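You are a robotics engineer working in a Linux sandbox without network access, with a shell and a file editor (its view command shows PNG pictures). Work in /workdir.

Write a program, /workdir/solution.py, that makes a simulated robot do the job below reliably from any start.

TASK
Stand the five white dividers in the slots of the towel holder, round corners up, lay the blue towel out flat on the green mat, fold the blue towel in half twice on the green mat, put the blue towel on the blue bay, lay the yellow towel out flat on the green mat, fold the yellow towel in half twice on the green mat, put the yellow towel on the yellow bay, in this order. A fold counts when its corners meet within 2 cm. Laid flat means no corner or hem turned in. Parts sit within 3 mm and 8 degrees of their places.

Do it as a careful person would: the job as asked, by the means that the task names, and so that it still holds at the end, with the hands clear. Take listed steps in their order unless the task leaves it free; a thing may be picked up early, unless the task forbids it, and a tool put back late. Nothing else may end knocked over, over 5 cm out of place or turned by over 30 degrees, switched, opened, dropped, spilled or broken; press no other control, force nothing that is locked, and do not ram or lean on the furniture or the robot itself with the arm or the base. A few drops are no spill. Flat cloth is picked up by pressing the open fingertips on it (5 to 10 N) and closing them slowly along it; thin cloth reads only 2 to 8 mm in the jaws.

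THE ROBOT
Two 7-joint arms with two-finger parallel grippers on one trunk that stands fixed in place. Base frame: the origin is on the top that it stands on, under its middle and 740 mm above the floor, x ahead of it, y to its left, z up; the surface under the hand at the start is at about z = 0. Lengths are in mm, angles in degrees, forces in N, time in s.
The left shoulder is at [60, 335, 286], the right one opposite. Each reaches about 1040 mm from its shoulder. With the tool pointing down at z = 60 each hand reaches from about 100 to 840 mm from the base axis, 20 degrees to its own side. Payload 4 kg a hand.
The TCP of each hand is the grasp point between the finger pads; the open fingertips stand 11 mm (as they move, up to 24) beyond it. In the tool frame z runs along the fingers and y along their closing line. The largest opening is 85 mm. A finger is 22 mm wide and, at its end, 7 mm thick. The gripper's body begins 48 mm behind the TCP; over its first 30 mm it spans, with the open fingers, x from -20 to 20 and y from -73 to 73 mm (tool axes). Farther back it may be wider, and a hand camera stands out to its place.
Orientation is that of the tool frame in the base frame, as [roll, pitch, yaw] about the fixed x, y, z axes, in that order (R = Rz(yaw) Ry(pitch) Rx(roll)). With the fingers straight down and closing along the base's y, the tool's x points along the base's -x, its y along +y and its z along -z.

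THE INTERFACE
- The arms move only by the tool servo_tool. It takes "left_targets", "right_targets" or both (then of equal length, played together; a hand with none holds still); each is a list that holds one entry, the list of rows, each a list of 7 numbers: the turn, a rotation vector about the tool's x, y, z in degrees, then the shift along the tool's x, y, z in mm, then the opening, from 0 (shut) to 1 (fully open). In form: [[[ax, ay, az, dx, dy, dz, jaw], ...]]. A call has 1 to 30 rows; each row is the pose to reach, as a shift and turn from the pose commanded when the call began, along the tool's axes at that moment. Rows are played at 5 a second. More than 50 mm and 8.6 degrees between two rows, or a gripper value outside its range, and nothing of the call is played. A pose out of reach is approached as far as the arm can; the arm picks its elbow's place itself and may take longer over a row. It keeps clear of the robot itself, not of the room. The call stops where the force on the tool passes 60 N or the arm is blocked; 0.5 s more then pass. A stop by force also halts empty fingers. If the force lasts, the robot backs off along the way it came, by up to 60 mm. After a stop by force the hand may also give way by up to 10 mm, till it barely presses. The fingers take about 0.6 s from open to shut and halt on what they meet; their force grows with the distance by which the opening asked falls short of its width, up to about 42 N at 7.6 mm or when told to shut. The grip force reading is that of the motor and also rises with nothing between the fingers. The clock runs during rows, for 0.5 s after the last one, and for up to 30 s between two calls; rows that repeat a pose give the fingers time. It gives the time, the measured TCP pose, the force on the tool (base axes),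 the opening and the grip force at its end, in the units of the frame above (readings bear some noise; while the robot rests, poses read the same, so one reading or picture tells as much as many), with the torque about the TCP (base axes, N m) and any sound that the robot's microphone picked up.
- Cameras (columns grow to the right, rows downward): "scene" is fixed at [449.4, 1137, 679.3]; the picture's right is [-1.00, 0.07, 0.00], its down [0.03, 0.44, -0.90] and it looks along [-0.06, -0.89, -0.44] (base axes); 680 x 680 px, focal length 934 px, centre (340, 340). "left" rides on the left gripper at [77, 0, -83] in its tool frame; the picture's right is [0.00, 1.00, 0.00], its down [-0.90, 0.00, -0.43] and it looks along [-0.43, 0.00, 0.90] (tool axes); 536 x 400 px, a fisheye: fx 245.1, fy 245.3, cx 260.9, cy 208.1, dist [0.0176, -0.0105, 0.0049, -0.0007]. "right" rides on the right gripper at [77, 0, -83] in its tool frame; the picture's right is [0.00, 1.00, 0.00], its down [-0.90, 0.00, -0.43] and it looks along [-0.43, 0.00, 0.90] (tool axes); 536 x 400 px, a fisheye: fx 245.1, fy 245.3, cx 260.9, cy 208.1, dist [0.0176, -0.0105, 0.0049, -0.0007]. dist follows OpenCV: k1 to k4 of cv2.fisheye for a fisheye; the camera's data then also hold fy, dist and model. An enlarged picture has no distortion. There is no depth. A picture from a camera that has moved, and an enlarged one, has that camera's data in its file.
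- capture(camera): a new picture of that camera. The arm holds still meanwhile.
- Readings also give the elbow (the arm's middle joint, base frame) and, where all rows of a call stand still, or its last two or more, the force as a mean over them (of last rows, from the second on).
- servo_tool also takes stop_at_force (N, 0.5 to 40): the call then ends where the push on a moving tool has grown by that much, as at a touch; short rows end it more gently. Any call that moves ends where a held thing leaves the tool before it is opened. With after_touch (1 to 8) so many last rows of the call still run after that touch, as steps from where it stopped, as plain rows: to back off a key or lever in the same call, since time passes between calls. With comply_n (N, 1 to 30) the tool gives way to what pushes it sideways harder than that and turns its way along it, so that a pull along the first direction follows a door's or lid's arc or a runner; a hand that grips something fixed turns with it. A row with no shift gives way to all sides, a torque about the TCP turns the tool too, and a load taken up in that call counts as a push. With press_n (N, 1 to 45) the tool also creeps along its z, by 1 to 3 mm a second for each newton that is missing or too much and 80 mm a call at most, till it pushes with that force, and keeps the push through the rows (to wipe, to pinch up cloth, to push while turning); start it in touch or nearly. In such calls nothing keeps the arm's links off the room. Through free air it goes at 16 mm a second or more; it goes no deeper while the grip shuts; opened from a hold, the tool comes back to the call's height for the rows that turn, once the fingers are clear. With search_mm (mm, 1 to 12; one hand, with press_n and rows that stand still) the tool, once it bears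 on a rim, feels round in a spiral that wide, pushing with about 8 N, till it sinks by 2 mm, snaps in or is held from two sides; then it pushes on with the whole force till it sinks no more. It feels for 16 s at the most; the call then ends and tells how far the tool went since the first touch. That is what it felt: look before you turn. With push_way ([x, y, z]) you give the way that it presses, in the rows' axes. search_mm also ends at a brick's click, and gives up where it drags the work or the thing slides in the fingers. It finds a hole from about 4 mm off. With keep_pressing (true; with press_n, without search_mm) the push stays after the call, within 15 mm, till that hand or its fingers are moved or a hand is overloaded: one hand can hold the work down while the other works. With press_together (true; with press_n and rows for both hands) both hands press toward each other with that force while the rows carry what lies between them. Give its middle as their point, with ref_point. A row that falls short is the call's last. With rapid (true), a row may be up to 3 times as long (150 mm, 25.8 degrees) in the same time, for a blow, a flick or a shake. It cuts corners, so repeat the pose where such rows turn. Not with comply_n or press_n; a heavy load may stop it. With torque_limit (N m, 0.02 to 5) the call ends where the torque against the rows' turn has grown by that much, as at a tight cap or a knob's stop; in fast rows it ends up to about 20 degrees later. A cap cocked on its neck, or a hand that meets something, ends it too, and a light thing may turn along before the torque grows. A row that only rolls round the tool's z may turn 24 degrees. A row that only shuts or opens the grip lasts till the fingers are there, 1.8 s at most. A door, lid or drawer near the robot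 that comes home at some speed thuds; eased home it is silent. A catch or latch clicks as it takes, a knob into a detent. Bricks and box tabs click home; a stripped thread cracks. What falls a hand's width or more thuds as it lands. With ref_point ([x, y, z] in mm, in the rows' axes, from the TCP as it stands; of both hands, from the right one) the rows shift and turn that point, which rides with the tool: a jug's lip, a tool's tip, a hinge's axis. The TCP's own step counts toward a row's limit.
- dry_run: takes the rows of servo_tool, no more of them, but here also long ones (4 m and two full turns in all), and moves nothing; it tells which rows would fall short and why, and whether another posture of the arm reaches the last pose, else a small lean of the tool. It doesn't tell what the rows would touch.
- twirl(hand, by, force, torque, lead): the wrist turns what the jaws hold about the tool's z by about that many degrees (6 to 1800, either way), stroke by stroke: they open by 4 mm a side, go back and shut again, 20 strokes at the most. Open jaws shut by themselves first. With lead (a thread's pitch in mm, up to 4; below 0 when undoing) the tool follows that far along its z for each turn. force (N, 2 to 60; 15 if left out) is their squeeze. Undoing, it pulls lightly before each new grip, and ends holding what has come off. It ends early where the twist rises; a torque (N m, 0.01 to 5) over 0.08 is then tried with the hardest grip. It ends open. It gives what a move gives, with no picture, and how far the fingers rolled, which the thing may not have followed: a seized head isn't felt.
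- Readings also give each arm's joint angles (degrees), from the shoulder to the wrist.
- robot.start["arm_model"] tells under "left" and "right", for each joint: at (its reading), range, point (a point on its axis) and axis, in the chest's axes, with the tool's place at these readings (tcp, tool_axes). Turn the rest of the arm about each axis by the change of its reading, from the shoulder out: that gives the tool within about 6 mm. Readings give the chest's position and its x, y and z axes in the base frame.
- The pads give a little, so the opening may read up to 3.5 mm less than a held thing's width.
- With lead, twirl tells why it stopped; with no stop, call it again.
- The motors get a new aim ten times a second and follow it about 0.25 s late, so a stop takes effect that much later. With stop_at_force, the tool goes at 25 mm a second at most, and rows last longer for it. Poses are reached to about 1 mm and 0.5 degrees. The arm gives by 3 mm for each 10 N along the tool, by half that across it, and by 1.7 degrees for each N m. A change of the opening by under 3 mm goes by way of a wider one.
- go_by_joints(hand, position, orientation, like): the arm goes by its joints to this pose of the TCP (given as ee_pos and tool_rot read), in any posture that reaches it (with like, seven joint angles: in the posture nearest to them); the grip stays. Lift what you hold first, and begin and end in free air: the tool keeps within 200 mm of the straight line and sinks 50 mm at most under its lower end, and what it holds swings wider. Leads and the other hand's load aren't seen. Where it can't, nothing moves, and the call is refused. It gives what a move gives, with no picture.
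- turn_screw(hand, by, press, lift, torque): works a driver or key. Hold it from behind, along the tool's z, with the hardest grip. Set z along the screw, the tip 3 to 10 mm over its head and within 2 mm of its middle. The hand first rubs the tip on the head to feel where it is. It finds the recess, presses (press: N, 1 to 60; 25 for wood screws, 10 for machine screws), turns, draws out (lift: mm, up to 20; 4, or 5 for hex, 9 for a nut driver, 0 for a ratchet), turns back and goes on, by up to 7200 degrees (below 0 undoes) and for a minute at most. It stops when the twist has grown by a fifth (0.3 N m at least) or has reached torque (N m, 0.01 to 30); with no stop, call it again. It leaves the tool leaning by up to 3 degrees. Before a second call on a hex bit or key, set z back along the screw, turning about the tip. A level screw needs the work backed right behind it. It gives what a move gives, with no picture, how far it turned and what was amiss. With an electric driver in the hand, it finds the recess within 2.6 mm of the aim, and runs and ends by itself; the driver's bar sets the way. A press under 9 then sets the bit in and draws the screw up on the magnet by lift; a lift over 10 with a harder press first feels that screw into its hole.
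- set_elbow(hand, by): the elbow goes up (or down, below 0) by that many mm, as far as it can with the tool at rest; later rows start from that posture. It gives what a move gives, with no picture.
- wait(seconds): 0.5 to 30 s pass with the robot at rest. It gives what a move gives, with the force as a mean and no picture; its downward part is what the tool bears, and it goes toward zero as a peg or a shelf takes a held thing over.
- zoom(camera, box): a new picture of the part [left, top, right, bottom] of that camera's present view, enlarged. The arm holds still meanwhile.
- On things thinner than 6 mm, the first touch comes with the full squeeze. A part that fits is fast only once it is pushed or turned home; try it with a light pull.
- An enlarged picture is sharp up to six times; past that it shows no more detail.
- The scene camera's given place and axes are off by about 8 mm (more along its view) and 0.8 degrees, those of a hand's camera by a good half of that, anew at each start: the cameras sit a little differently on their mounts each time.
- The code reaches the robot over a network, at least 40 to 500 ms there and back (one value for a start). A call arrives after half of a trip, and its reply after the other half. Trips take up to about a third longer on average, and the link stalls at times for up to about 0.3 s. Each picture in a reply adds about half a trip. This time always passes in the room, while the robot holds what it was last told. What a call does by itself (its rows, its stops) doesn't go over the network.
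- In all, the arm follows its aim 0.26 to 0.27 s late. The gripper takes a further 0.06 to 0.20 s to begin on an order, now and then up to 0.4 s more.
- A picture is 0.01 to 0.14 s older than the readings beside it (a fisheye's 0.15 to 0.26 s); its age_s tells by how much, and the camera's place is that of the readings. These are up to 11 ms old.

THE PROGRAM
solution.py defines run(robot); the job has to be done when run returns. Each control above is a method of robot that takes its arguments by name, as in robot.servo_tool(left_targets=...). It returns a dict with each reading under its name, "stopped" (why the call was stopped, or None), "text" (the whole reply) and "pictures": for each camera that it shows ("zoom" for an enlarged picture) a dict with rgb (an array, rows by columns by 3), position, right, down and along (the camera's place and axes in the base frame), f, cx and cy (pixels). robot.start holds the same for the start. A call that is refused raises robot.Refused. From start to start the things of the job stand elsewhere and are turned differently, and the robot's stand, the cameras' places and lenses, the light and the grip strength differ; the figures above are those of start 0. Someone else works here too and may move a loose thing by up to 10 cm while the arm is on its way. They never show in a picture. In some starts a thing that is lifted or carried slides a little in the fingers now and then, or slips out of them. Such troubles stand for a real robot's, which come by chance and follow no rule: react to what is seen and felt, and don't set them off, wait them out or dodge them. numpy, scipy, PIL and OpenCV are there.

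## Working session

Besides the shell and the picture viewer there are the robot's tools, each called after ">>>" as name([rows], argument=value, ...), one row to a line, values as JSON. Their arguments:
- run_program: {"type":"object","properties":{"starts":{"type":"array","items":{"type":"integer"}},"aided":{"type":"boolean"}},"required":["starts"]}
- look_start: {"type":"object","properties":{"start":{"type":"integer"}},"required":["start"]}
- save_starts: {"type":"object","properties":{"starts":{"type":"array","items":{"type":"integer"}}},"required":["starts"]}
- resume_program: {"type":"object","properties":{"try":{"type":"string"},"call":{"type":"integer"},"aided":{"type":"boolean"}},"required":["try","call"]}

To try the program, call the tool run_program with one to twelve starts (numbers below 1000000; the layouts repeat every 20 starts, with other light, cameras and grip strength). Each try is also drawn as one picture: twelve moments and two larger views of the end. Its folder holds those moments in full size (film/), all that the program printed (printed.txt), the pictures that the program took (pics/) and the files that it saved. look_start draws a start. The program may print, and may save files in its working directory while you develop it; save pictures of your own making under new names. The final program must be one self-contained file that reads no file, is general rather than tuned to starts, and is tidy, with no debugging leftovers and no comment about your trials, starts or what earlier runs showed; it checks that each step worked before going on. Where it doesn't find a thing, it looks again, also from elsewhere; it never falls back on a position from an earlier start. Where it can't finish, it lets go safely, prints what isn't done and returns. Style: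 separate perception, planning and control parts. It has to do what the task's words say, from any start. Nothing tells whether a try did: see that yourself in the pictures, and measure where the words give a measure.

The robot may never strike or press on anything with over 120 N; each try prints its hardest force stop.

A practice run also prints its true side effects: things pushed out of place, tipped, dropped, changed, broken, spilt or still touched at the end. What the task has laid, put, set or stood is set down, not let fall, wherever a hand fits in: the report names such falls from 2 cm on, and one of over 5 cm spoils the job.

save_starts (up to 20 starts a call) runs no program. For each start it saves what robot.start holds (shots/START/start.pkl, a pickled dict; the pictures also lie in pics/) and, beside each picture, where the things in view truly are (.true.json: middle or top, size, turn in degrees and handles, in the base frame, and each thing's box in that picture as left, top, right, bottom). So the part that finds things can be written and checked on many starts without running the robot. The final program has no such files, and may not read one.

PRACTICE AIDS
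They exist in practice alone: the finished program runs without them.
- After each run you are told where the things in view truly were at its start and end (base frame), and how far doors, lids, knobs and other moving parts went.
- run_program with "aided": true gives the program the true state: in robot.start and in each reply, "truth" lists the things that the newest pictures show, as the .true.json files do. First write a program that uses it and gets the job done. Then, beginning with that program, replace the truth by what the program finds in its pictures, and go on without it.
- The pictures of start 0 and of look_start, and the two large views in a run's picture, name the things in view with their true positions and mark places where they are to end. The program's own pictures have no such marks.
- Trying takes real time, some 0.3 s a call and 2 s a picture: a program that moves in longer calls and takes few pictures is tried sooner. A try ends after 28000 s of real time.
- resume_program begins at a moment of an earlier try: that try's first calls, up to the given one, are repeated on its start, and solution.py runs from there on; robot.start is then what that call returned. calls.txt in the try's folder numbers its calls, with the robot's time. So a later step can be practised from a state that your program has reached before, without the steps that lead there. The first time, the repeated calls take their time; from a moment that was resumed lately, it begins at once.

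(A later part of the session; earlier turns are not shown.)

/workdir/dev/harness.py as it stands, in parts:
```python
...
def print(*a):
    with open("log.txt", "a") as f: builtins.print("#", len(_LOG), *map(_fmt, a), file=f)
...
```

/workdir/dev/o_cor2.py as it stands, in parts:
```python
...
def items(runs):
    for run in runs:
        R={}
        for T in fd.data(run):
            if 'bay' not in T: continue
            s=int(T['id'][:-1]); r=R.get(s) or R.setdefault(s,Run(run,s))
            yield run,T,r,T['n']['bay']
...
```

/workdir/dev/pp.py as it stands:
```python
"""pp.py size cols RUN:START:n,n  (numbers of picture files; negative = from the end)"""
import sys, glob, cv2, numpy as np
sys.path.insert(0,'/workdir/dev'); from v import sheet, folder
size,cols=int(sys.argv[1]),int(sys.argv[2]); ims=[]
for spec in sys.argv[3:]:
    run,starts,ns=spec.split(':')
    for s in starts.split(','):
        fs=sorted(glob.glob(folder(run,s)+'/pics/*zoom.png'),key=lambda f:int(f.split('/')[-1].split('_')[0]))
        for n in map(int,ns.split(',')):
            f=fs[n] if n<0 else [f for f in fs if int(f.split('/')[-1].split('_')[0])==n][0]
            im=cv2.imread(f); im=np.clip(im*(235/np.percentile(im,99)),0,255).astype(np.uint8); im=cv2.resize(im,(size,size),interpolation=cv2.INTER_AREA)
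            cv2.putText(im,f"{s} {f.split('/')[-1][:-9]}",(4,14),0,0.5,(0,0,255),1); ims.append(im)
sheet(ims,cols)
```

>>> run_program(starts=[112,113,114,115,116,117,118,119,120,121,122,123])

```text
start 112: the program ran to its end; ended at 1014 s after 412 calls; force stops 0; side effects: none; picture: runs/102_start112/film.png
truly, at the start (base frame, mm): white divider middle [632.0, -395.0, 44.0], turned 26.0 degrees; white divider middle [613.0, -358.0, 44.0], turned 26.0 degrees; white divider middle [594.0, -320.0, 44.0], turned 26.0 degrees; white divider middle [576.0, -283.0, 44.0], turned 26.0 degrees; white divider middle [557.0, -245.0, 44.0], turned 26.0 degrees; blue towel middle [281.0, 348.0, 23.0], its own corners [[221.0, 386.0, 3.0], [297.0, 330.0, 4.0], [364.0, 234.0, 12.0], [226.0, 411.0, 38.0]], 27% lying open; green mat top [365.0, 60.0, 0.0], turned -90.0 degrees; blue bay top [305.0, -237.0, 12.0], turned -90.0 degrees; yellow towel middle [481.0, 348.0, 23.0], its own corners [[421.0, 386.0, 3.0], [497.0, 330.0, 4.0], [566.0, 236.0, 12.0], [426.0, 409.0, 37.0]], 27% lying open; yellow bay top [305.0, -433.0, 12.0], turned -90.0 degrees; wooden towel holder middle [315.0, -335.0, 13.0], turned -90.0 degrees; divider stand middle [594.0, -320.0, 9.0], turned 26.0 degrees
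truly, at the end (base frame, mm): white divider middle [311.0, -530.0, 50.0], turned 0.0 degrees; white divider middle [408.0, -433.0, 50.0], turned 90.0 degrees; white divider middle [312.0, -335.0, 50.0], turned 0.0 degrees; white divider middle [408.0, -238.0, 50.0], turned 90.0 degrees; white divider middle [311.0, -140.0, 50.0], turned 0.0 degrees; blue towel middle [305.0, -235.0, 23.0], its own corners [[244.0, -293.0, 15.0], [235.0, -293.0, 20.0], [234.0, -299.0, 30.0], [249.0, -295.0, 36.0]], 28% lying open; green mat top [365.0, 60.0, 0.0], turned -90.0 degrees; blue bay top [305.0, -237.0, 12.0], turned -90.0 degrees; yellow towel middle [307.0, -432.0, 23.0], its own corners [[250.0, -498.0, 17.0], [237.0, -499.0, 24.0], [240.0, -489.0, 29.0], [248.0, -496.0, 36.0]], 26% lying open; yellow bay top [305.0, -432.0, 12.0], turned -90.0 degrees; wooden towel holder middle [315.0, -335.0, 13.0], turned -90.0 degrees; divider stand middle [594.0, -320.0, 9.0], turned 26.0 degrees

start 113: the program ran to its end; ended at 929 s after 399 calls; force stops 0; side effects: none; picture: runs/102_start113/film.png
truly, at the start (base frame, mm): white divider middle [625.0, -400.0, 44.0], turned 14.0 degrees; white divider middle [615.0, -359.0, 44.0], turned 14.0 degrees; white divider middle [604.0, -319.0, 44.0], turned 14.0 degrees; white divider middle [594.0, -278.0, 44.0], turned 14.0 degrees; white divider middle [583.0, -237.0, 44.0], turned 14.0 degrees; blue towel middle [281.0, 348.0, 23.0], its own corners [[221.0, 386.0, 3.0], [297.0, 330.0, 4.0], [364.0, 234.0, 12.0], [226.0, 411.0, 38.0]], 27% lying open; green mat top [365.0, 60.0, 0.0], turned -90.0 degrees; blue bay top [305.0, -237.0, 12.0], turned -90.0 degrees; yellow towel middle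 [481.0, 348.0, 23.0], its own corners [[421.0, 386.0, 3.0], [497.0, 330.0, 4.0], [566.0, 236.0, 12.0], [426.0, 409.0, 37.0]], 27% lying open; yellow bay top [305.0, -433.0, 12.0], turned -90.0 degrees; wooden towel holder middle [315.0, -335.0, 13.0], turned -90.0 degrees; divider stand middle [604.0, -319.0, 9.0], turned 14.0 degrees
truly, at the end (base frame, mm): white divider middle [311.0, -530.0, 50.0], turned 0.0 degrees; white divider middle [408.0, -433.0, 50.0], turned 90.0 degrees; white divider middle [312.0, -335.0, 50.0], turned 0.0 degrees; white divider middle [408.0, -237.0, 50.0], turned 90.0 degrees; white divider middle [311.0, -139.0, 50.0], turned 0.0 degrees; blue towel middle [305.0, -236.0, 24.0], its own corners [[246.0, -298.0, 18.0], [235.0, -300.0, 26.0], [240.0, -292.0, 28.0], [246.0, -297.0, 35.0]], 27% lying open; green mat top [365.0, 60.0, 0.0], turned -90.0 degrees; blue bay top [305.0, -237.0, 12.0], turned -90.0 degrees; yellow towel middle [304.0, -431.0, 24.0], its own corners [[244.0, -495.0, 16.0], [234.0, -498.0, 24.0], [237.0, -487.0, 29.0], [248.0, -492.0, 37.0]], 27% lying open; yellow bay top [305.0, -432.0, 12.0], turned -90.0 degrees; wooden towel holder middle [315.0, -335.0, 13.0], turned -90.0 degrees; divider stand middle [604.0, -319.0, 9.0], turned 14.0 degrees

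start 114: the program ran to its end; ended at 2427 s after 839 calls; force stops 0; side effects: none; picture: runs/102_start114/film.png
truly, at the start (base frame, mm): white divider middle [545.0, -398.0, 44.0], turned -6.0 degrees; white divider middle [549.0, -357.0, 44.0], turned -6.0 degrees; white divider middle [553.0, -315.0, 44.0], turned -6.0 degrees; white divider middle [557.0, -273.0, 44.0], turned -6.0 degrees; white divider middle [561.0, -231.0, 44.0], turned -6.0 degrees; blue towel middle [281.0, 348.0, 23.0], its own corners [[221.0, 386.0, 3.0], [297.0, 330.0, 4.0], [364.0, 234.0, 12.0], [226.0, 411.0, 38.0]], 27% lying open; green mat top [365.0, 60.0, 0.0], turned -90.0 degrees; blue bay top [305.0, -237.0, 12.0], turned -90.0 degrees; yellow towel middle [481.0, 348.0, 23.0], its own corners [[421.0, 386.0, 3.0], [497.0, 330.0, 4.0], [566.0, 236.0, 12.0], [426.0, 409.0, 37.0]], 27% lying open; yellow bay top [305.0, -433.0, 12.0], turned -90.0 degrees; wooden towel holder middle [315.0, -335.0, 13.0], turned -90.0 degrees; divider stand middle [553.0, -315.0, 9.0], turned -6.0 degrees
truly, at the end (base frame, mm): white divider middle [309.0, -531.0, 50.0], turned 0.0 degrees; white divider middle [407.0, -434.0, 50.0], turned 90.0 degrees; white divider middle [310.0, -336.0, 50.0], turned 0.0 degrees; white divider middle [408.0, -239.0, 50.0], turned 90.0 degrees; white divider middle [311.0, -141.0, 50.0], turned 0.0 degrees; blue towel middle [302.0, -237.0, 23.0], its own corners [[241.0, -294.0, 15.0], [228.0, -296.0, 20.0], [235.0, -303.0, 29.0], [245.0, -294.0, 38.0]], 28% lying open; green mat top [365.0, 60.0, 0.0], turned -90.0 degrees; blue bay top [305.0, -238.0, 12.0], turned -90.0 degrees; yellow towel middle [305.0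, -430.0, 25.0], its own corners [[235.0, -498.0, 23.0], [244.0, -494.0, 36.0], [249.0, -488.0, 15.0], [234.0, -490.0, 16.0]], 28% lying open; yellow bay top [304.0, -433.0, 12.0], turned -90.0 degrees; divider stand middle [553.0, -315.0, 9.0], turned -6.0 degrees; wooden towel holder middle [314.0, -336.0, 13.0], turned -90.0 degrees
blue towel: the pinch missed a layer
yellow towel: the pinch missed a layer
yellow towel: its corners have drifted apart, starting over
yellow towel: a layer dropped out of the jaws, starting over
yellow towel: it hangs doubled
yellow towel: its corners have drifted apart, starting over
yellow towel: the pinch missed a layer

start 115: the program ran to its end; ended at 2243 s after 773 calls; force stops 0; side effects: none; picture: runs/102_start115/film.png
truly, at the start (base frame, mm): white divider middle [553.0, -442.0, 44.0], turned 3.0 degrees; white divider middle [551.0, -400.0, 44.0], turned 3.0 degrees; white divider middle [549.0, -359.0, 44.0], turned 3.0 degrees; white divider middle [548.0, -317.0, 44.0], turned 3.0 degrees; white divider middle [546.0, -275.0, 44.0], turned 3.0 degrees; blue towel middle [281.0, 348.0, 23.0], its own corners [[221.0, 386.0, 3.0], [297.0, 330.0, 4.0], [364.0, 234.0, 12.0], [226.0, 411.0, 38.0]], 27% lying open; green mat top [365.0, 60.0, 0.0], turned -90.0 degrees; blue bay top [305.0, -237.0, 12.0], turned -90.0 degrees; yellow towel middle [481.0, 348.0, 23.0], its own corners [[421.0, 386.0, 3.0], [497.0, 330.0, 4.0], [566.0, 236.0, 12.0], [426.0, 409.0, 37.0]], 27% lying open; yellow bay top [305.0, -433.0, 12.0], turned -90.0 degrees; wooden towel holder middle [315.0, -335.0, 13.0], turned -90.0 degrees; divider stand middle [549.0, -359.0, 9.0], turned 3.0 degrees
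truly, at the end (base frame, mm): white divider middle [311.0, -531.0, 50.0], turned 0.0 degrees; white divider middle [408.0, -434.0, 50.0], turned 90.0 degrees; white divider middle [312.0, -335.0, 50.0], turned 0.0 degrees; white divider middle [409.0, -239.0, 50.0], turned 90.0 degrees; white divider middle [312.0, -140.0, 50.0], turned 0.0 degrees; blue towel middle [305.0, -235.0, 23.0], its own corners [[243.0, -295.0, 16.0], [237.0, -300.0, 23.0], [236.0, -298.0, 29.0], [250.0, -298.0, 36.0]], 26% lying open; green mat top [365.0, 60.0, 0.0], turned -90.0 degrees; blue bay top [306.0, -238.0, 12.0], turned -90.0 degrees; yellow towel middle [308.0, -429.0, 24.0], its own corners [[250.0, -493.0, 15.0], [238.0, -494.0, 23.0], [247.0, -495.0, 30.0], [250.0, -492.0, 35.0]], 27% lying open; yellow bay top [305.0, -433.0, 12.0], turned -90.0 degrees; divider stand middle [549.0, -359.0, 9.0], turned 3.0 degrees; wooden towel holder middle [316.0, -335.0, 13.0], turned -90.0 degrees
blue towel: its corners have drifted apart, starting over
yellow towel: its corners have drifted apart, starting over
yellow towel: the fold is not even, starting over
yellow towel: it hangs doubled

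start 116: the program ran to its end; ended at 3328 s after 1218 calls; force stops 0; side effects: none; picture: runs/102_start116/film.png
truly, at the start (base frame, mm): white divider middle [588.0, -394.0, 44.0], turned 20.0 degrees; white divider middle [573.0, -355.0, 44.0], turned 20.0 degrees; white divider middle [559.0, -315.0, 44.0], turned 20.0 degrees; white divider middle [545.0, -276.0, 44.0], turned 20.0 degrees; white divider middle [530.0, -236.0, 44.0], turned 20.0 degrees; blue towel middle [281.0, 348.0, 23.0], its own corners [[221.0, 386.0, 3.0], [297.0, 330.0, 4.0], [364.0, 234.0, 12.0], [226.0, 411.0, 38.0]], 27% lying open; green mat top [365.0, 60.0, 0.0], turned -90.0 degrees; blue bay top [305.0, -237.0, 12.0], turned -90.0 degrees; yellow towel middle [481.0, 348.0, 23.0], its own corners [[421.0, 386.0, 3.0], [497.0, 330.0, 4.0], [566.0, 236.0, 12.0], [426.0, 409.0, 37.0]], 27% lying open; yellow bay top [305.0, -433.0, 12.0], turned -90.0 degrees; divider stand middle [559.0, -315.0, 9.0], turned 20.0 degrees; wooden towel holder middle [315.0, -335.0, 13.0], turned -90.0 degrees
truly, at the end (base frame, mm): white divider middle [311.0, -530.0, 50.0], turned 0.0 degrees; white divider middle [408.0, -433.0, 50.0], turned 90.0 degrees; white divider middle [311.0, -335.0, 50.0], turned 0.0 degrees; white divider middle [408.0, -238.0, 50.0], turned 90.0 degrees; white divider middle [310.0, -140.0, 50.0], turned 0.0 degrees; blue towel middle [305.0, -233.0, 24.0], its own corners [[247.0, -287.0, 15.0], [235.0, -300.0, 17.0], [240.0, -300.0, 29.0], [247.0, -292.0, 41.0]], 27% lying open; green mat top [365.0, 60.0, 0.0], turned -90.0 degrees; blue bay top [305.0, -238.0, 12.0], turned -90.0 degrees; yellow towel middle [307.0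, -427.0, 24.0], its own corners [[247.0, -485.0, 15.0], [250.0, -488.0, 39.0], [242.0, -497.0, 24.0], [238.0, -493.0, 18.0]], 26% lying open; yellow bay top [305.0, -433.0, 12.0], turned -90.0 degrees; divider stand middle [559.0, -315.0, 9.0], turned 20.0 degrees; wooden towel holder middle [315.0, -335.0, 13.0], turned -90.0 degrees
blue towel: the fold is not even, starting over
blue towel: it hangs doubled
blue towel: it trails too near the holder
blue towel: the fold is not even, starting over
blue towel: it hangs doubled
blue towel: it hangs doubled
blue towel: it hangs doubled
blue towel: it hangs doubled
yellow towel: a layer dropped out of the jaws, starting over
yellow towel: a layer dropped out of the jaws, starting over
yellow towel: the fold is not even, starting over

start 117: the program ran to its end; ended at 3220 s after 1057 calls; force stops 0; side effects: none; picture: runs/102_start117/film.png
truly, at the start (base frame, mm): white divider middle [570.0, -392.0, 44.0], turned 3.0 degrees; white divider middle [568.0, -350.0, 44.0], turned 3.0 degrees; white divider middle [566.0, -308.0, 44.0], turned 3.0 degrees; white divider middle [563.0, -266.0, 44.0], turned 3.0 degrees; white divider middle [561.0, -224.0, 44.0], turned 3.0 degrees; blue towel middle [281.0, 348.0, 23.0], its own corners [[221.0, 386.0, 3.0], [297.0, 330.0, 4.0], [364.0, 234.0, 12.0], [226.0, 411.0, 38.0]], 27% lying open; green mat top [365.0, 60.0, 0.0], turned -90.0 degrees; blue bay top [305.0, -237.0, 12.0], turned -90.0 degrees; yellow towel middle [481.0, 348.0, 23.0], its own corners [[421.0, 386.0, 3.0], [497.0, 330.0, 4.0], [566.0, 236.0, 12.0], [426.0, 409.0, 37.0]], 27% lying open; yellow bay top [305.0, -433.0, 12.0], turned -90.0 degrees; divider stand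 middle [566.0, -308.0, 9.0], turned 3.0 degrees; wooden towel holder middle [315.0, -335.0, 13.0], turned -90.0 degrees
truly, at the end (base frame, mm): white divider middle [312.0, -531.0, 50.0], turned 0.0 degrees; white divider middle [408.0, -434.0, 50.0], turned 90.0 degrees; white divider middle [310.0, -335.0, 50.0], turned 0.0 degrees; white divider middle [408.0, -238.0, 50.0], turned 90.0 degrees; white divider middle [311.0, -141.0, 50.0], turned 0.0 degrees; blue towel middle [306.0, -234.0, 23.0], its own corners [[245.0, -291.0, 15.0], [238.0, -303.0, 18.0], [241.0, -292.0, 30.0], [247.0, -291.0, 41.0]], 28% lying open; green mat top [365.0, 60.0, 0.0], turned -90.0 degrees; blue bay top [305.0, -238.0, 12.0], turned -90.0 degrees; yellow towel middle [308.0, -428.0, 25.0], its own corners [[241.0, -485.0, 15.0], [246.0, -494.0, 34.0], [233.0, -485.0, 18.0], [245.0, -487.0, 21.0]], 27% lying open; yellow bay top [305.0, -433.0, 12.0], turned -90.0 degrees; divider stand middle [566.0, -308.0, 9.0], turned 3.0 degrees; wooden towel holder middle [315.0, -336.0, 13.0], turned -90.0 degrees
blue towel: a layer dropped out of the jaws, starting over
blue towel: the fold is not even, starting over
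blue towel: it hangs doubled
blue towel: a layer dropped out of the jaws, starting over
blue towel: it hangs doubled
blue towel: it hangs doubled
blue towel: it hangs doubled
blue towel: it hangs doubled
blue towel: it hangs doubled
blue towel: it hangs doubled
blue towel: its layers do not lie smooth, starting over
yellow towel: it trails too near the holder
yellow towel: the pinch missed a layer

start 118: the program ran to its end; ended at 957 s after 402 calls; force stops 0; side effects: none; picture: runs/102_start118/film.png
truly, at the start (base frame, mm): white divider middle [623.0, -383.0, 44.0], turned 27.0 degrees; white divider middle [604.0, -346.0, 44.0], turned 27.0 degrees; white divider middle [585.0, -309.0, 44.0], turned 27.0 degrees; white divider middle [566.0, -271.0, 44.0], turned 27.0 degrees; white divider middle [547.0, -234.0, 44.0], turned 27.0 degrees; blue towel middle [281.0, 348.0, 23.0], its own corners [[221.0, 386.0, 3.0], [297.0, 330.0, 4.0], [364.0, 234.0, 12.0], [226.0, 411.0, 38.0]], 27% lying open; green mat top [365.0, 60.0, 0.0], turned -90.0 degrees; blue bay top [305.0, -237.0, 12.0], turned -90.0 degrees; yellow towel middle [481.0, 348.0, 23.0], its own corners [[421.0, 386.0, 3.0], [497.0, 330.0, 4.0], [566.0, 236.0, 12.0], [426.0, 409.0, 37.0]], 27% lying open; yellow bay top [305.0, -433.0, 12.0], turned -90.0 degrees; wooden towel holder middle [315.0, -335.0, 13.0], turned -90.0 degrees; divider stand middle [585.0, -309.0, 9.0], turned 27.0 degrees
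truly, at the end (base frame, mm): white divider middle [311.0, -531.0, 50.0], turned 0.0 degrees; white divider middle [408.0, -433.0, 50.0], turned 90.0 degrees; white divider middle [310.0, -336.0, 50.0], turned 0.0 degrees; white divider middle [408.0, -238.0, 50.0], turned 90.0 degrees; white divider middle [311.0, -140.0, 50.0], turned 0.0 degrees; blue towel middle [307.0, -237.0, 24.0], its own corners [[249.0, -302.0, 15.0], [245.0, -295.0, 33.0], [240.0, -299.0, 24.0], [234.0, -302.0, 17.0]], 27% lying open; green mat top [365.0, 60.0, 0.0], turned -90.0 degrees; blue bay top [305.0, -238.0, 12.0], turned -90.0 degrees; yellow towel middle [307.0, -429.0, 24.0], its own corners [[252.0, -495.0, 16.0], [242.0, -497.0, 25.0], [245.0, -495.0, 30.0], [259.0, -497.0, 38.0]], 26% lying open; yellow bay top [305.0, -433.0, 12.0], turned -90.0 degrees; divider stand middle [585.0, -309.0, 9.0], turned 27.0 degrees; wooden towel holder middle [315.0, -335.0, 13.0], turned -90.0 degrees

start 119: the program ran to its end; ended at 1009 s after 406 calls; force stops 0; side effects: none; picture: runs/102_start119/film.png
truly, at the start (base frame, mm): white divider middle [547.0, -416.0, 44.0], turned -20.0 degrees; white divider middle [561.0, -376.0, 44.0], turned -20.0 degrees; white divider middle [576.0, -337.0, 44.0], turned -20.0 degrees; white divider middle [591.0, -298.0, 44.0], turned -20.0 degrees; white divider middle [605.0, -258.0, 44.0], turned -20.0 degrees; blue towel middle [281.0, 348.0, 23.0], its own corners [[221.0, 386.0, 3.0], [297.0, 330.0, 4.0], [364.0, 234.0, 12.0], [226.0, 411.0, 38.0]], 27% lying open; green mat top [365.0, 60.0, 0.0], turned -90.0 degrees; blue bay top [305.0, -237.0, 12.0], turned -90.0 degrees; yellow towel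 middle [481.0, 348.0, 23.0], its own corners [[421.0, 386.0, 3.0], [497.0, 330.0, 4.0], [566.0, 236.0, 12.0], [426.0, 409.0, 37.0]], 27% lying open; yellow bay top [305.0, -433.0, 12.0], turned -90.0 degrees; divider stand middle [576.0, -337.0, 9.0], turned -20.0 degrees; wooden towel holder middle [315.0, -335.0, 13.0], turned -90.0 degrees
truly, at the end (base frame, mm): white divider middle [311.0, -530.0, 50.0], turned 0.0 degrees; white divider middle [408.0, -431.0, 50.0], turned 90.0 degrees; white divider middle [310.0, -335.0, 50.0], turned 0.0 degrees; white divider middle [408.0, -237.0, 50.0], turned 90.0 degrees; white divider middle [310.0, -139.0, 50.0], turned 0.0 degrees; blue towel middle [302.0, -232.0, 24.0], its own corners [[250.0, -291.0, 15.0], [236.0, -296.0, 18.0], [238.0, -301.0, 27.0], [249.0, -299.0, 36.0]], 27% lying open; green mat top [365.0, 60.0, 0.0], turned -90.0 degrees; blue bay top [304.0, -237.0, 12.0], turned -90.0 degrees; yellow towel middle [309.0, -428.0, 24.0], its own corners [[255.0, -484.0, 15.0], [251.0, -487.0, 33.0], [246.0, -498.0, 21.0], [241.0, -491.0, 15.0]], 28% lying open; yellow bay top [305.0, -432.0, 12.0], turned -90.0 degrees; divider stand middle [576.0, -337.0, 9.0], turned -20.0 degrees; wooden towel holder middle [315.0, -335.0, 13.0], turned -90.0 degrees
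divider: stopped in row 14 (right hand): the held thing left the tool; the commanded pose is now the measured one
divider: stopped in row 1 (right hand): the held thing left the tool; the commanded pose is now the measured one

start 120: the program ran to its end; ended at 919 s after 383 calls; force stops 0; side effects: none; picture: runs/102_start120/film.png
truly, at the start (base frame, mm): white divider middle [599.0, -442.0, 44.0], turned 18.0 degrees; white divider middle [586.0, -402.0, 44.0], turned 18.0 degrees; white divider middle [573.0, -362.0, 44.0], turned 18.0 degrees; white divider middle [560.0, -322.0, 44.0], turned 18.0 degrees; white divider middle [547.0, -282.0, 44.0], turned 18.0 degrees; blue towel middle [281.0, 348.0, 23.0], its own corners [[221.0, 386.0, 3.0], [297.0, 330.0, 4.0], [364.0, 234.0, 12.0], [226.0, 411.0, 38.0]], 27% lying open; green mat top [365.0, 60.0, 0.0], turned -90.0 degrees; blue bay top [305.0, -237.0, 12.0], turned -90.0 degrees; yellow towel middle [481.0, 348.0, 23.0], its own corners [[421.0, 386.0, 3.0], [497.0, 330.0, 4.0], [566.0, 236.0, 12.0], [426.0, 409.0, 37.0]], 27% lying open; yellow bay top [305.0, -433.0, 12.0], turned -90.0 degrees; wooden towel holder middle [315.0, -335.0, 13.0], turned -90.0 degrees; divider stand middle [573.0, -362.0, 9.0], turned 18.0 degrees
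truly, at the end (base frame, mm): white divider middle [312.0, -530.0, 50.0], turned 0.0 degrees; white divider middle [408.0, -432.0, 50.0], turned 90.0 degrees; white divider middle [312.0, -335.0, 50.0], turned 0.0 degrees; white divider middle [408.0, -238.0, 50.0], turned 90.0 degrees; white divider middle [312.0, -140.0, 50.0], turned 0.0 degrees; blue towel middle [302.0, -232.0, 24.0], its own corners [[242.0, -292.0, 15.0], [245.0, -290.0, 34.0], [237.0, -298.0, 25.0], [231.0, -297.0, 17.0]], 26% lying open; green mat top [365.0, 60.0, 0.0], turned -90.0 degrees; blue bay top [305.0, -238.0, 12.0], turned -90.0 degrees; yellow towel middle [304.0, -430.0, 23.0], its own corners [[241.0, -490.0, 15.0], [232.0, -492.0, 22.0], [239.0, -495.0, 28.0], [248.0, -496.0, 39.0]], 27% lying open; yellow bay top [305.0, -433.0, 12.0], turned -90.0 degrees; divider stand middle [573.0, -362.0, 9.0], turned 18.0 degrees; wooden towel holder middle [315.0, -335.0, 13.0], turned -90.0 degrees

start 121: the program ran to its end; ended at 2890 s after 1056 calls; force stops 0; side effects: none; picture: runs/102_start121/film.png
truly, at the start (base frame, mm): white divider middle [578.0, -422.0, 44.0], turned -9.0 degrees; white divider middle [584.0, -380.0, 44.0], turned -9.0 degrees; white divider middle [591.0, -339.0, 44.0], turned -9.0 degrees; white divider middle [598.0, -297.0, 44.0], turned -9.0 degrees; white divider middle [605.0, -256.0, 44.0], turned -9.0 degrees; blue towel middle [281.0, 348.0, 23.0], its own corners [[221.0, 386.0, 3.0], [297.0, 330.0, 4.0], [364.0, 234.0, 12.0], [226.0, 411.0, 38.0]], 27% lying open; green mat top [365.0, 60.0, 0.0], turned -90.0 degrees; blue bay top [305.0, -237.0, 12.0], turned -90.0 degrees; yellow towel middle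 [481.0, 348.0, 23.0], its own corners [[421.0, 386.0, 3.0], [497.0, 330.0, 4.0], [566.0, 236.0, 12.0], [426.0, 409.0, 37.0]], 27% lying open; yellow bay top [305.0, -433.0, 12.0], turned -90.0 degrees; wooden towel holder middle [315.0, -335.0, 13.0], turned -90.0 degrees; divider stand middle [591.0, -339.0, 9.0], turned -9.0 degrees
truly, at the end (base frame, mm): white divider middle [312.0, -531.0, 50.0], turned 0.0 degrees; white divider middle [408.0, -433.0, 50.0], turned 90.0 degrees; white divider middle [310.0, -336.0, 50.0], turned 0.0 degrees; white divider middle [408.0, -237.0, 50.0], turned 90.0 degrees; white divider middle [311.0, -140.0, 50.0], turned 0.0 degrees; blue towel middle [300.0, -235.0, 24.0], its own corners [[243.0, -297.0, 15.0], [234.0, -301.0, 22.0], [236.0, -302.0, 30.0], [247.0, -298.0, 37.0]], 27% lying open; green mat top [365.0, 60.0, 0.0], turned -90.0 degrees; blue bay top [305.0, -238.0, 12.0], turned -90.0 degrees; yellow towel middle [306.0, -429.0, 24.0], its own corners [[247.0, -495.0, 15.0], [235.0, -493.0, 22.0], [239.0, -494.0, 29.0], [256.0, -490.0, 39.0]], 26% lying open; yellow bay top [305.0, -433.0, 12.0], turned -90.0 degrees; divider stand middle [591.0, -339.0, 9.0], turned -9.0 degrees; wooden towel holder middle [315.0, -335.0, 13.0], turned -90.0 degrees
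blue towel: the pinch missed a layer
blue towel: its layers do not lie smooth, starting over
yellow towel: a layer dropped out of the jaws, starting over
yellow towel: it hangs doubled
yellow towel: it hangs doubled
yellow towel: it hangs doubled
yellow towel: it hangs doubled
yellow towel: it hangs doubled
yellow towel: the pinch missed a layer
yellow towel: the pinch missed a layer
yellow towel: its corners have drifted apart, starting over
yellow towel: it trails too near the holder
yellow towel: it trails too near the holder

start 122: the program ran to its end; ended at 1054 s after 407 calls; force stops 0; side effects: none; picture: runs/102_start122/film.png
truly, at the start (base frame, mm): white divider middle [542.0, -426.0, 44.0], turned -4.0 degrees; white divider middle [545.0, -384.0, 44.0], turned -4.0 degrees; white divider middle [548.0, -342.0, 44.0], turned -4.0 degrees; white divider middle [551.0, -300.0, 44.0], turned -4.0 degrees; white divider middle [553.0, -258.0, 44.0], turned -4.0 degrees; blue towel middle [281.0, 348.0, 23.0], its own corners [[221.0, 386.0, 3.0], [297.0, 330.0, 4.0], [364.0, 234.0, 12.0], [226.0, 411.0, 38.0]], 27% lying open; green mat top [365.0, 60.0, 0.0], turned -90.0 degrees; blue bay top [305.0, -237.0, 12.0], turned -90.0 degrees; yellow towel middle [481.0, 348.0, 23.0], its own corners [[421.0, 386.0, 3.0], [497.0, 330.0, 4.0], [566.0, 236.0, 12.0], [426.0, 409.0, 37.0]], 27% lying open; yellow bay top [305.0, -433.0, 12.0], turned -90.0 degrees; wooden towel holder middle [315.0, -335.0, 13.0], turned -90.0 degrees; divider stand middle [548.0, -342.0, 9.0], turned -4.0 degrees
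truly, at the end (base frame, mm): white divider middle [310.0, -530.0, 50.0], turned 0.0 degrees; white divider middle [407.0, -433.0, 50.0], turned 90.0 degrees; white divider middle [310.0, -335.0, 50.0], turned 0.0 degrees; white divider middle [407.0, -237.0, 50.0], turned 90.0 degrees; white divider middle [311.0, -140.0, 50.0], turned 0.0 degrees; blue towel middle [307.0, -235.0, 23.0], its own corners [[250.0, -299.0, 15.0], [236.0, -297.0, 21.0], [242.0, -301.0, 30.0], [249.0, -297.0, 36.0]], 27% lying open; green mat top [365.0, 60.0, 0.0], turned -90.0 degrees; blue bay top [305.0, -238.0, 12.0], turned -90.0 degrees; yellow towel middle [306.0, -433.0, 24.0], its own corners [[248.0, -496.0, 15.0], [237.0, -498.0, 22.0], [242.0, -498.0, 27.0], [247.0, -494.0, 33.0]], 26% lying open; yellow bay top [304.0, -433.0, 12.0], turned -90.0 degrees; divider stand middle [547.0, -342.0, 9.0], turned -4.0 degrees; wooden towel holder middle [314.0, -335.0, 13.0], turned -90.0 degrees

start 123: the program ran to its end; ended at 1447 s after 530 calls; force stops 0; side effects: none; picture: runs/102_start123/film.png
truly, at the start (base frame, mm): white divider middle [599.0, -400.0, 44.0], turned -1.0 degrees; white divider middle [600.0, -358.0, 44.0], turned -1.0 degrees; white divider middle [600.0, -316.0, 44.0], turned -1.0 degrees; white divider middle [601.0, -274.0, 44.0], turned -1.0 degrees; white divider middle [602.0, -232.0, 44.0], turned -1.0 degrees; blue towel middle [281.0, 348.0, 23.0], its own corners [[221.0, 386.0, 3.0], [297.0, 330.0, 4.0], [364.0, 234.0, 12.0], [226.0, 411.0, 38.0]], 27% lying open; green mat top [365.0, 60.0, 0.0], turned -90.0 degrees; blue bay top [305.0, -237.0, 12.0], turned -90.0 degrees; yellow towel middle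 [481.0, 348.0, 23.0], its own corners [[421.0, 386.0, 3.0], [497.0, 330.0, 4.0], [566.0, 236.0, 12.0], [426.0, 409.0, 37.0]], 27% lying open; yellow bay top [305.0, -433.0, 12.0], turned -90.0 degrees; divider stand middle [600.0, -316.0, 9.0], turned -1.0 degrees; wooden towel holder middle [315.0, -335.0, 13.0], turned -90.0 degrees
truly, at the end (base frame, mm): white divider middle [312.0, -532.0, 50.0], turned 0.0 degrees; white divider middle [408.0, -434.0, 50.0], turned 90.0 degrees; white divider middle [311.0, -337.0, 50.0], turned 0.0 degrees; white divider middle [409.0, -240.0, 50.0], turned 90.0 degrees; white divider middle [312.0, -141.0, 50.0], turned 0.0 degrees; blue towel middle [305.0, -235.0, 23.0], its own corners [[246.0, -298.0, 15.0], [233.0, -300.0, 21.0], [240.0, -299.0, 31.0], [244.0, -294.0, 36.0]], 27% lying open; green mat top [365.0, 60.0, 0.0], turned -90.0 degrees; blue bay top [305.0, -239.0, 12.0], turned -90.0 degrees; yellow towel middle [305.0, -434.0, 23.0], its own corners [[241.0, -496.0, 26.0], [249.0, -499.0, 32.0], [249.0, -503.0, 15.0], [240.0, -505.0, 19.0]], 27% lying open; yellow bay top [305.0, -434.0, 12.0], turned -90.0 degrees; wooden towel holder middle [315.0, -336.0, 13.0], turned -90.0 degrees; divider stand middle [600.0, -316.0, 9.0], turned -1.0 degrees
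yellow towel: the fold is not even, starting over
yellow towel: it hangs doubled
yellow towel: the pinch missed a layer
```

```bash
cd /workdir; python3 - <<'E'
import numpy as np
R={112:("244 293 235 293 234 299 249 295","250 498 237 499 240 489 248 496","311 530 408 433 312 335 408 238 311 140",315,335),
113:("246 298 235 300 240 292 246 297","244 495 234 498 237 487 248 492","311 530 408 433 312 335 408 237 311 139",315,335),
114:("241 294 228 296 235 303 245 294","235 498 244 494 249 488 234 490","309 531 407 434 310 336 408 239 311 141",314,336),
115:("243 295 237 300 236 298 250 298","250 493 238 494 247 495 250 492","311 531 408 434 312 335 409 239 312 140",316,335),
116:("247 287 235 300 240 300 247 292","247 485 250 488 242 497 238 493","311 530 408 433 311 335 408 238 310 140",315,335),
117:("245 291 238 303 241 292 247 291","241 485 246 494 233 485 245 487","312 531 408 434 310 335 408 238 311 141",315,336),
118:("249 302 245 295 240 299 234 302","252 495 242 497 245 495 259 497","311 531 408 433 310 336 408 238 311 140",315,335),
119:("250 291 236 296 238 301 249 299","255 484 251 487 246 498 241 491","311 530 408 431 310 335 408 237 310 139",315,335),
120:("242 292 245 290 237 298 231 297","241 490 232 492 239 495 248 496","312 530 408 432 312 335 408 238 312 140",315,335),
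121:("243 297 234 301 236 302 247 298","247 495 235 493 239 494 256 490","312 531 408 433 310 336 408 237 311 140",315,335),
122:("250 299 236 297 242 301 249 297","248 496 237 498 242 498 247 494","310 530 407 433 310 335 407 237 311 140",314,335),
123:("246 298 233 300 240 299 244 294","241 496 249 499 249 503 240 505","312 532 408 434 311 337 409 240 312 141",315,336)}
P=lambda s:np.array(s.split(),float).reshape(-1,2)
sp=lambda c:np.linalg.norm(c[:,None]-c,axis=2).max()
slots=P("312 531 408 433 312 335 408 237 312 139")-[315,335]
for k,(b,y,d,hx,hy) in R.items(): print(k,"blue %.1f yellow %.1f worst divider %.1f"%(sp(P(b)),sp(P(y)),np.linalg.norm(P(d)-[hx,hy]-slots,axis=1).max()))
E
cmp solution.py dev/final_v2.py && cmp solution.py runs/102_start112/solution.py && echo same; grep -n "open(\|truth\|pickle\|print(" solution.py; python3 dev/pp.py 330 4 102:112,113,114,115,116,117,118,119,120,121,122,123:-2
```

```text
112 blue 15.5 yellow 13.5 worst divider 1.4
113 blue 11.4 yellow 15.2 worst divider 1.4
114 blue 17.1 yellow 17.2 worst divider 2.2
115 blue 14.0 yellow 12.2 worst divider 2.0
116 blue 17.7 yellow 13.0 worst divider 2.2
117 blue 15.0 yellow 15.8 worst divider 2.2
118 blue 15.0 yellow 17.0 worst divider 2.2
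119 blue 15.6 yellow 16.6 worst divider 2.0
120 blue 15.7 yellow 16.5 worst divider 1.0
121 blue 13.3 yellow 21.2 worst divider 2.2
122 blue 14.1 yellow 11.2 worst divider 1.4
123 blue 13.2 yellow 10.8 worst divider 2.2
same
1085:                print(f"mat: {setback}")
1148:                print(f"divider: {setback}")
1265:                self._open(hand)
1295:    def _open(self, hand):
1314:                    self._open(hand)
1381:        self._open(hand)
1402:        self._open("left")
1439:                    print(f"{self.colour} towel: the fold is not even, starting over")
1451:                print(f"{self.colour} towel: {setback}")
1765:        print(f"Stopping: {reason}. Not done: {'; '.join(to_do)}.")
```

View /workdir/pics/sheet.jpg

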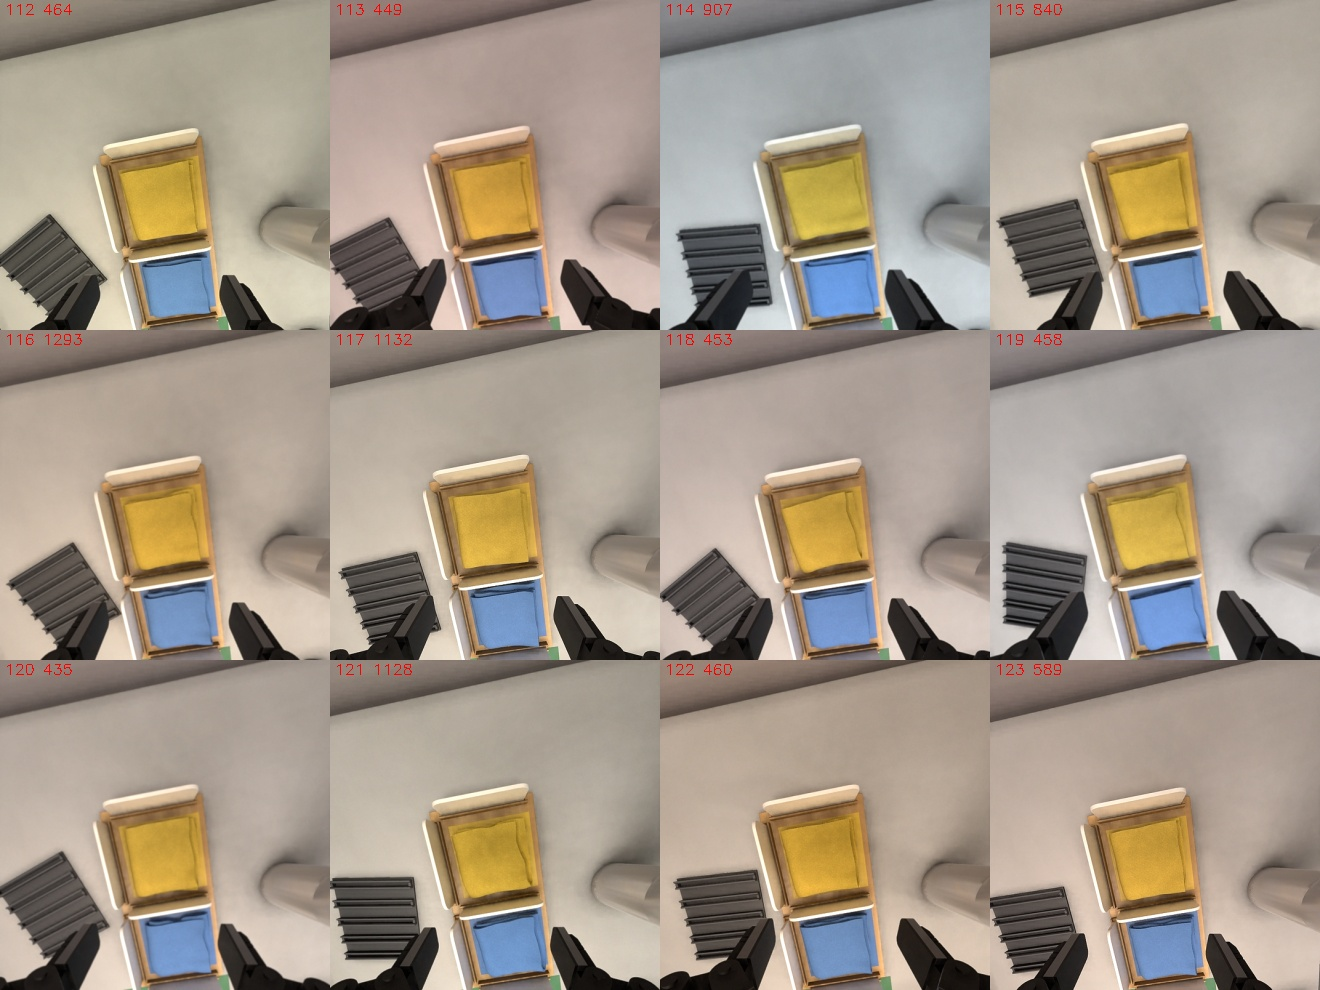

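View /workdir/runs/102_start119/film.png

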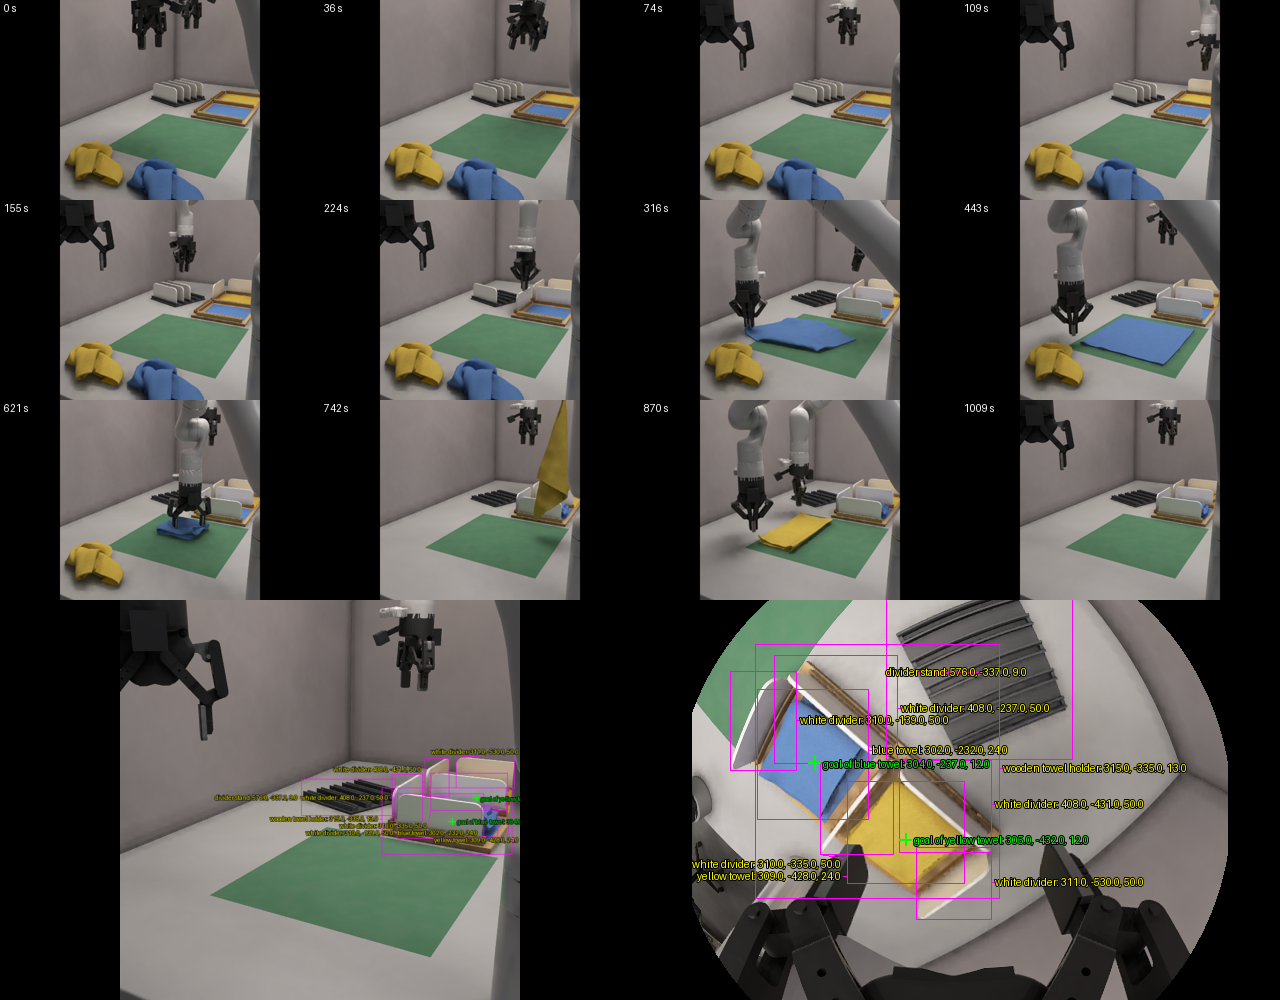

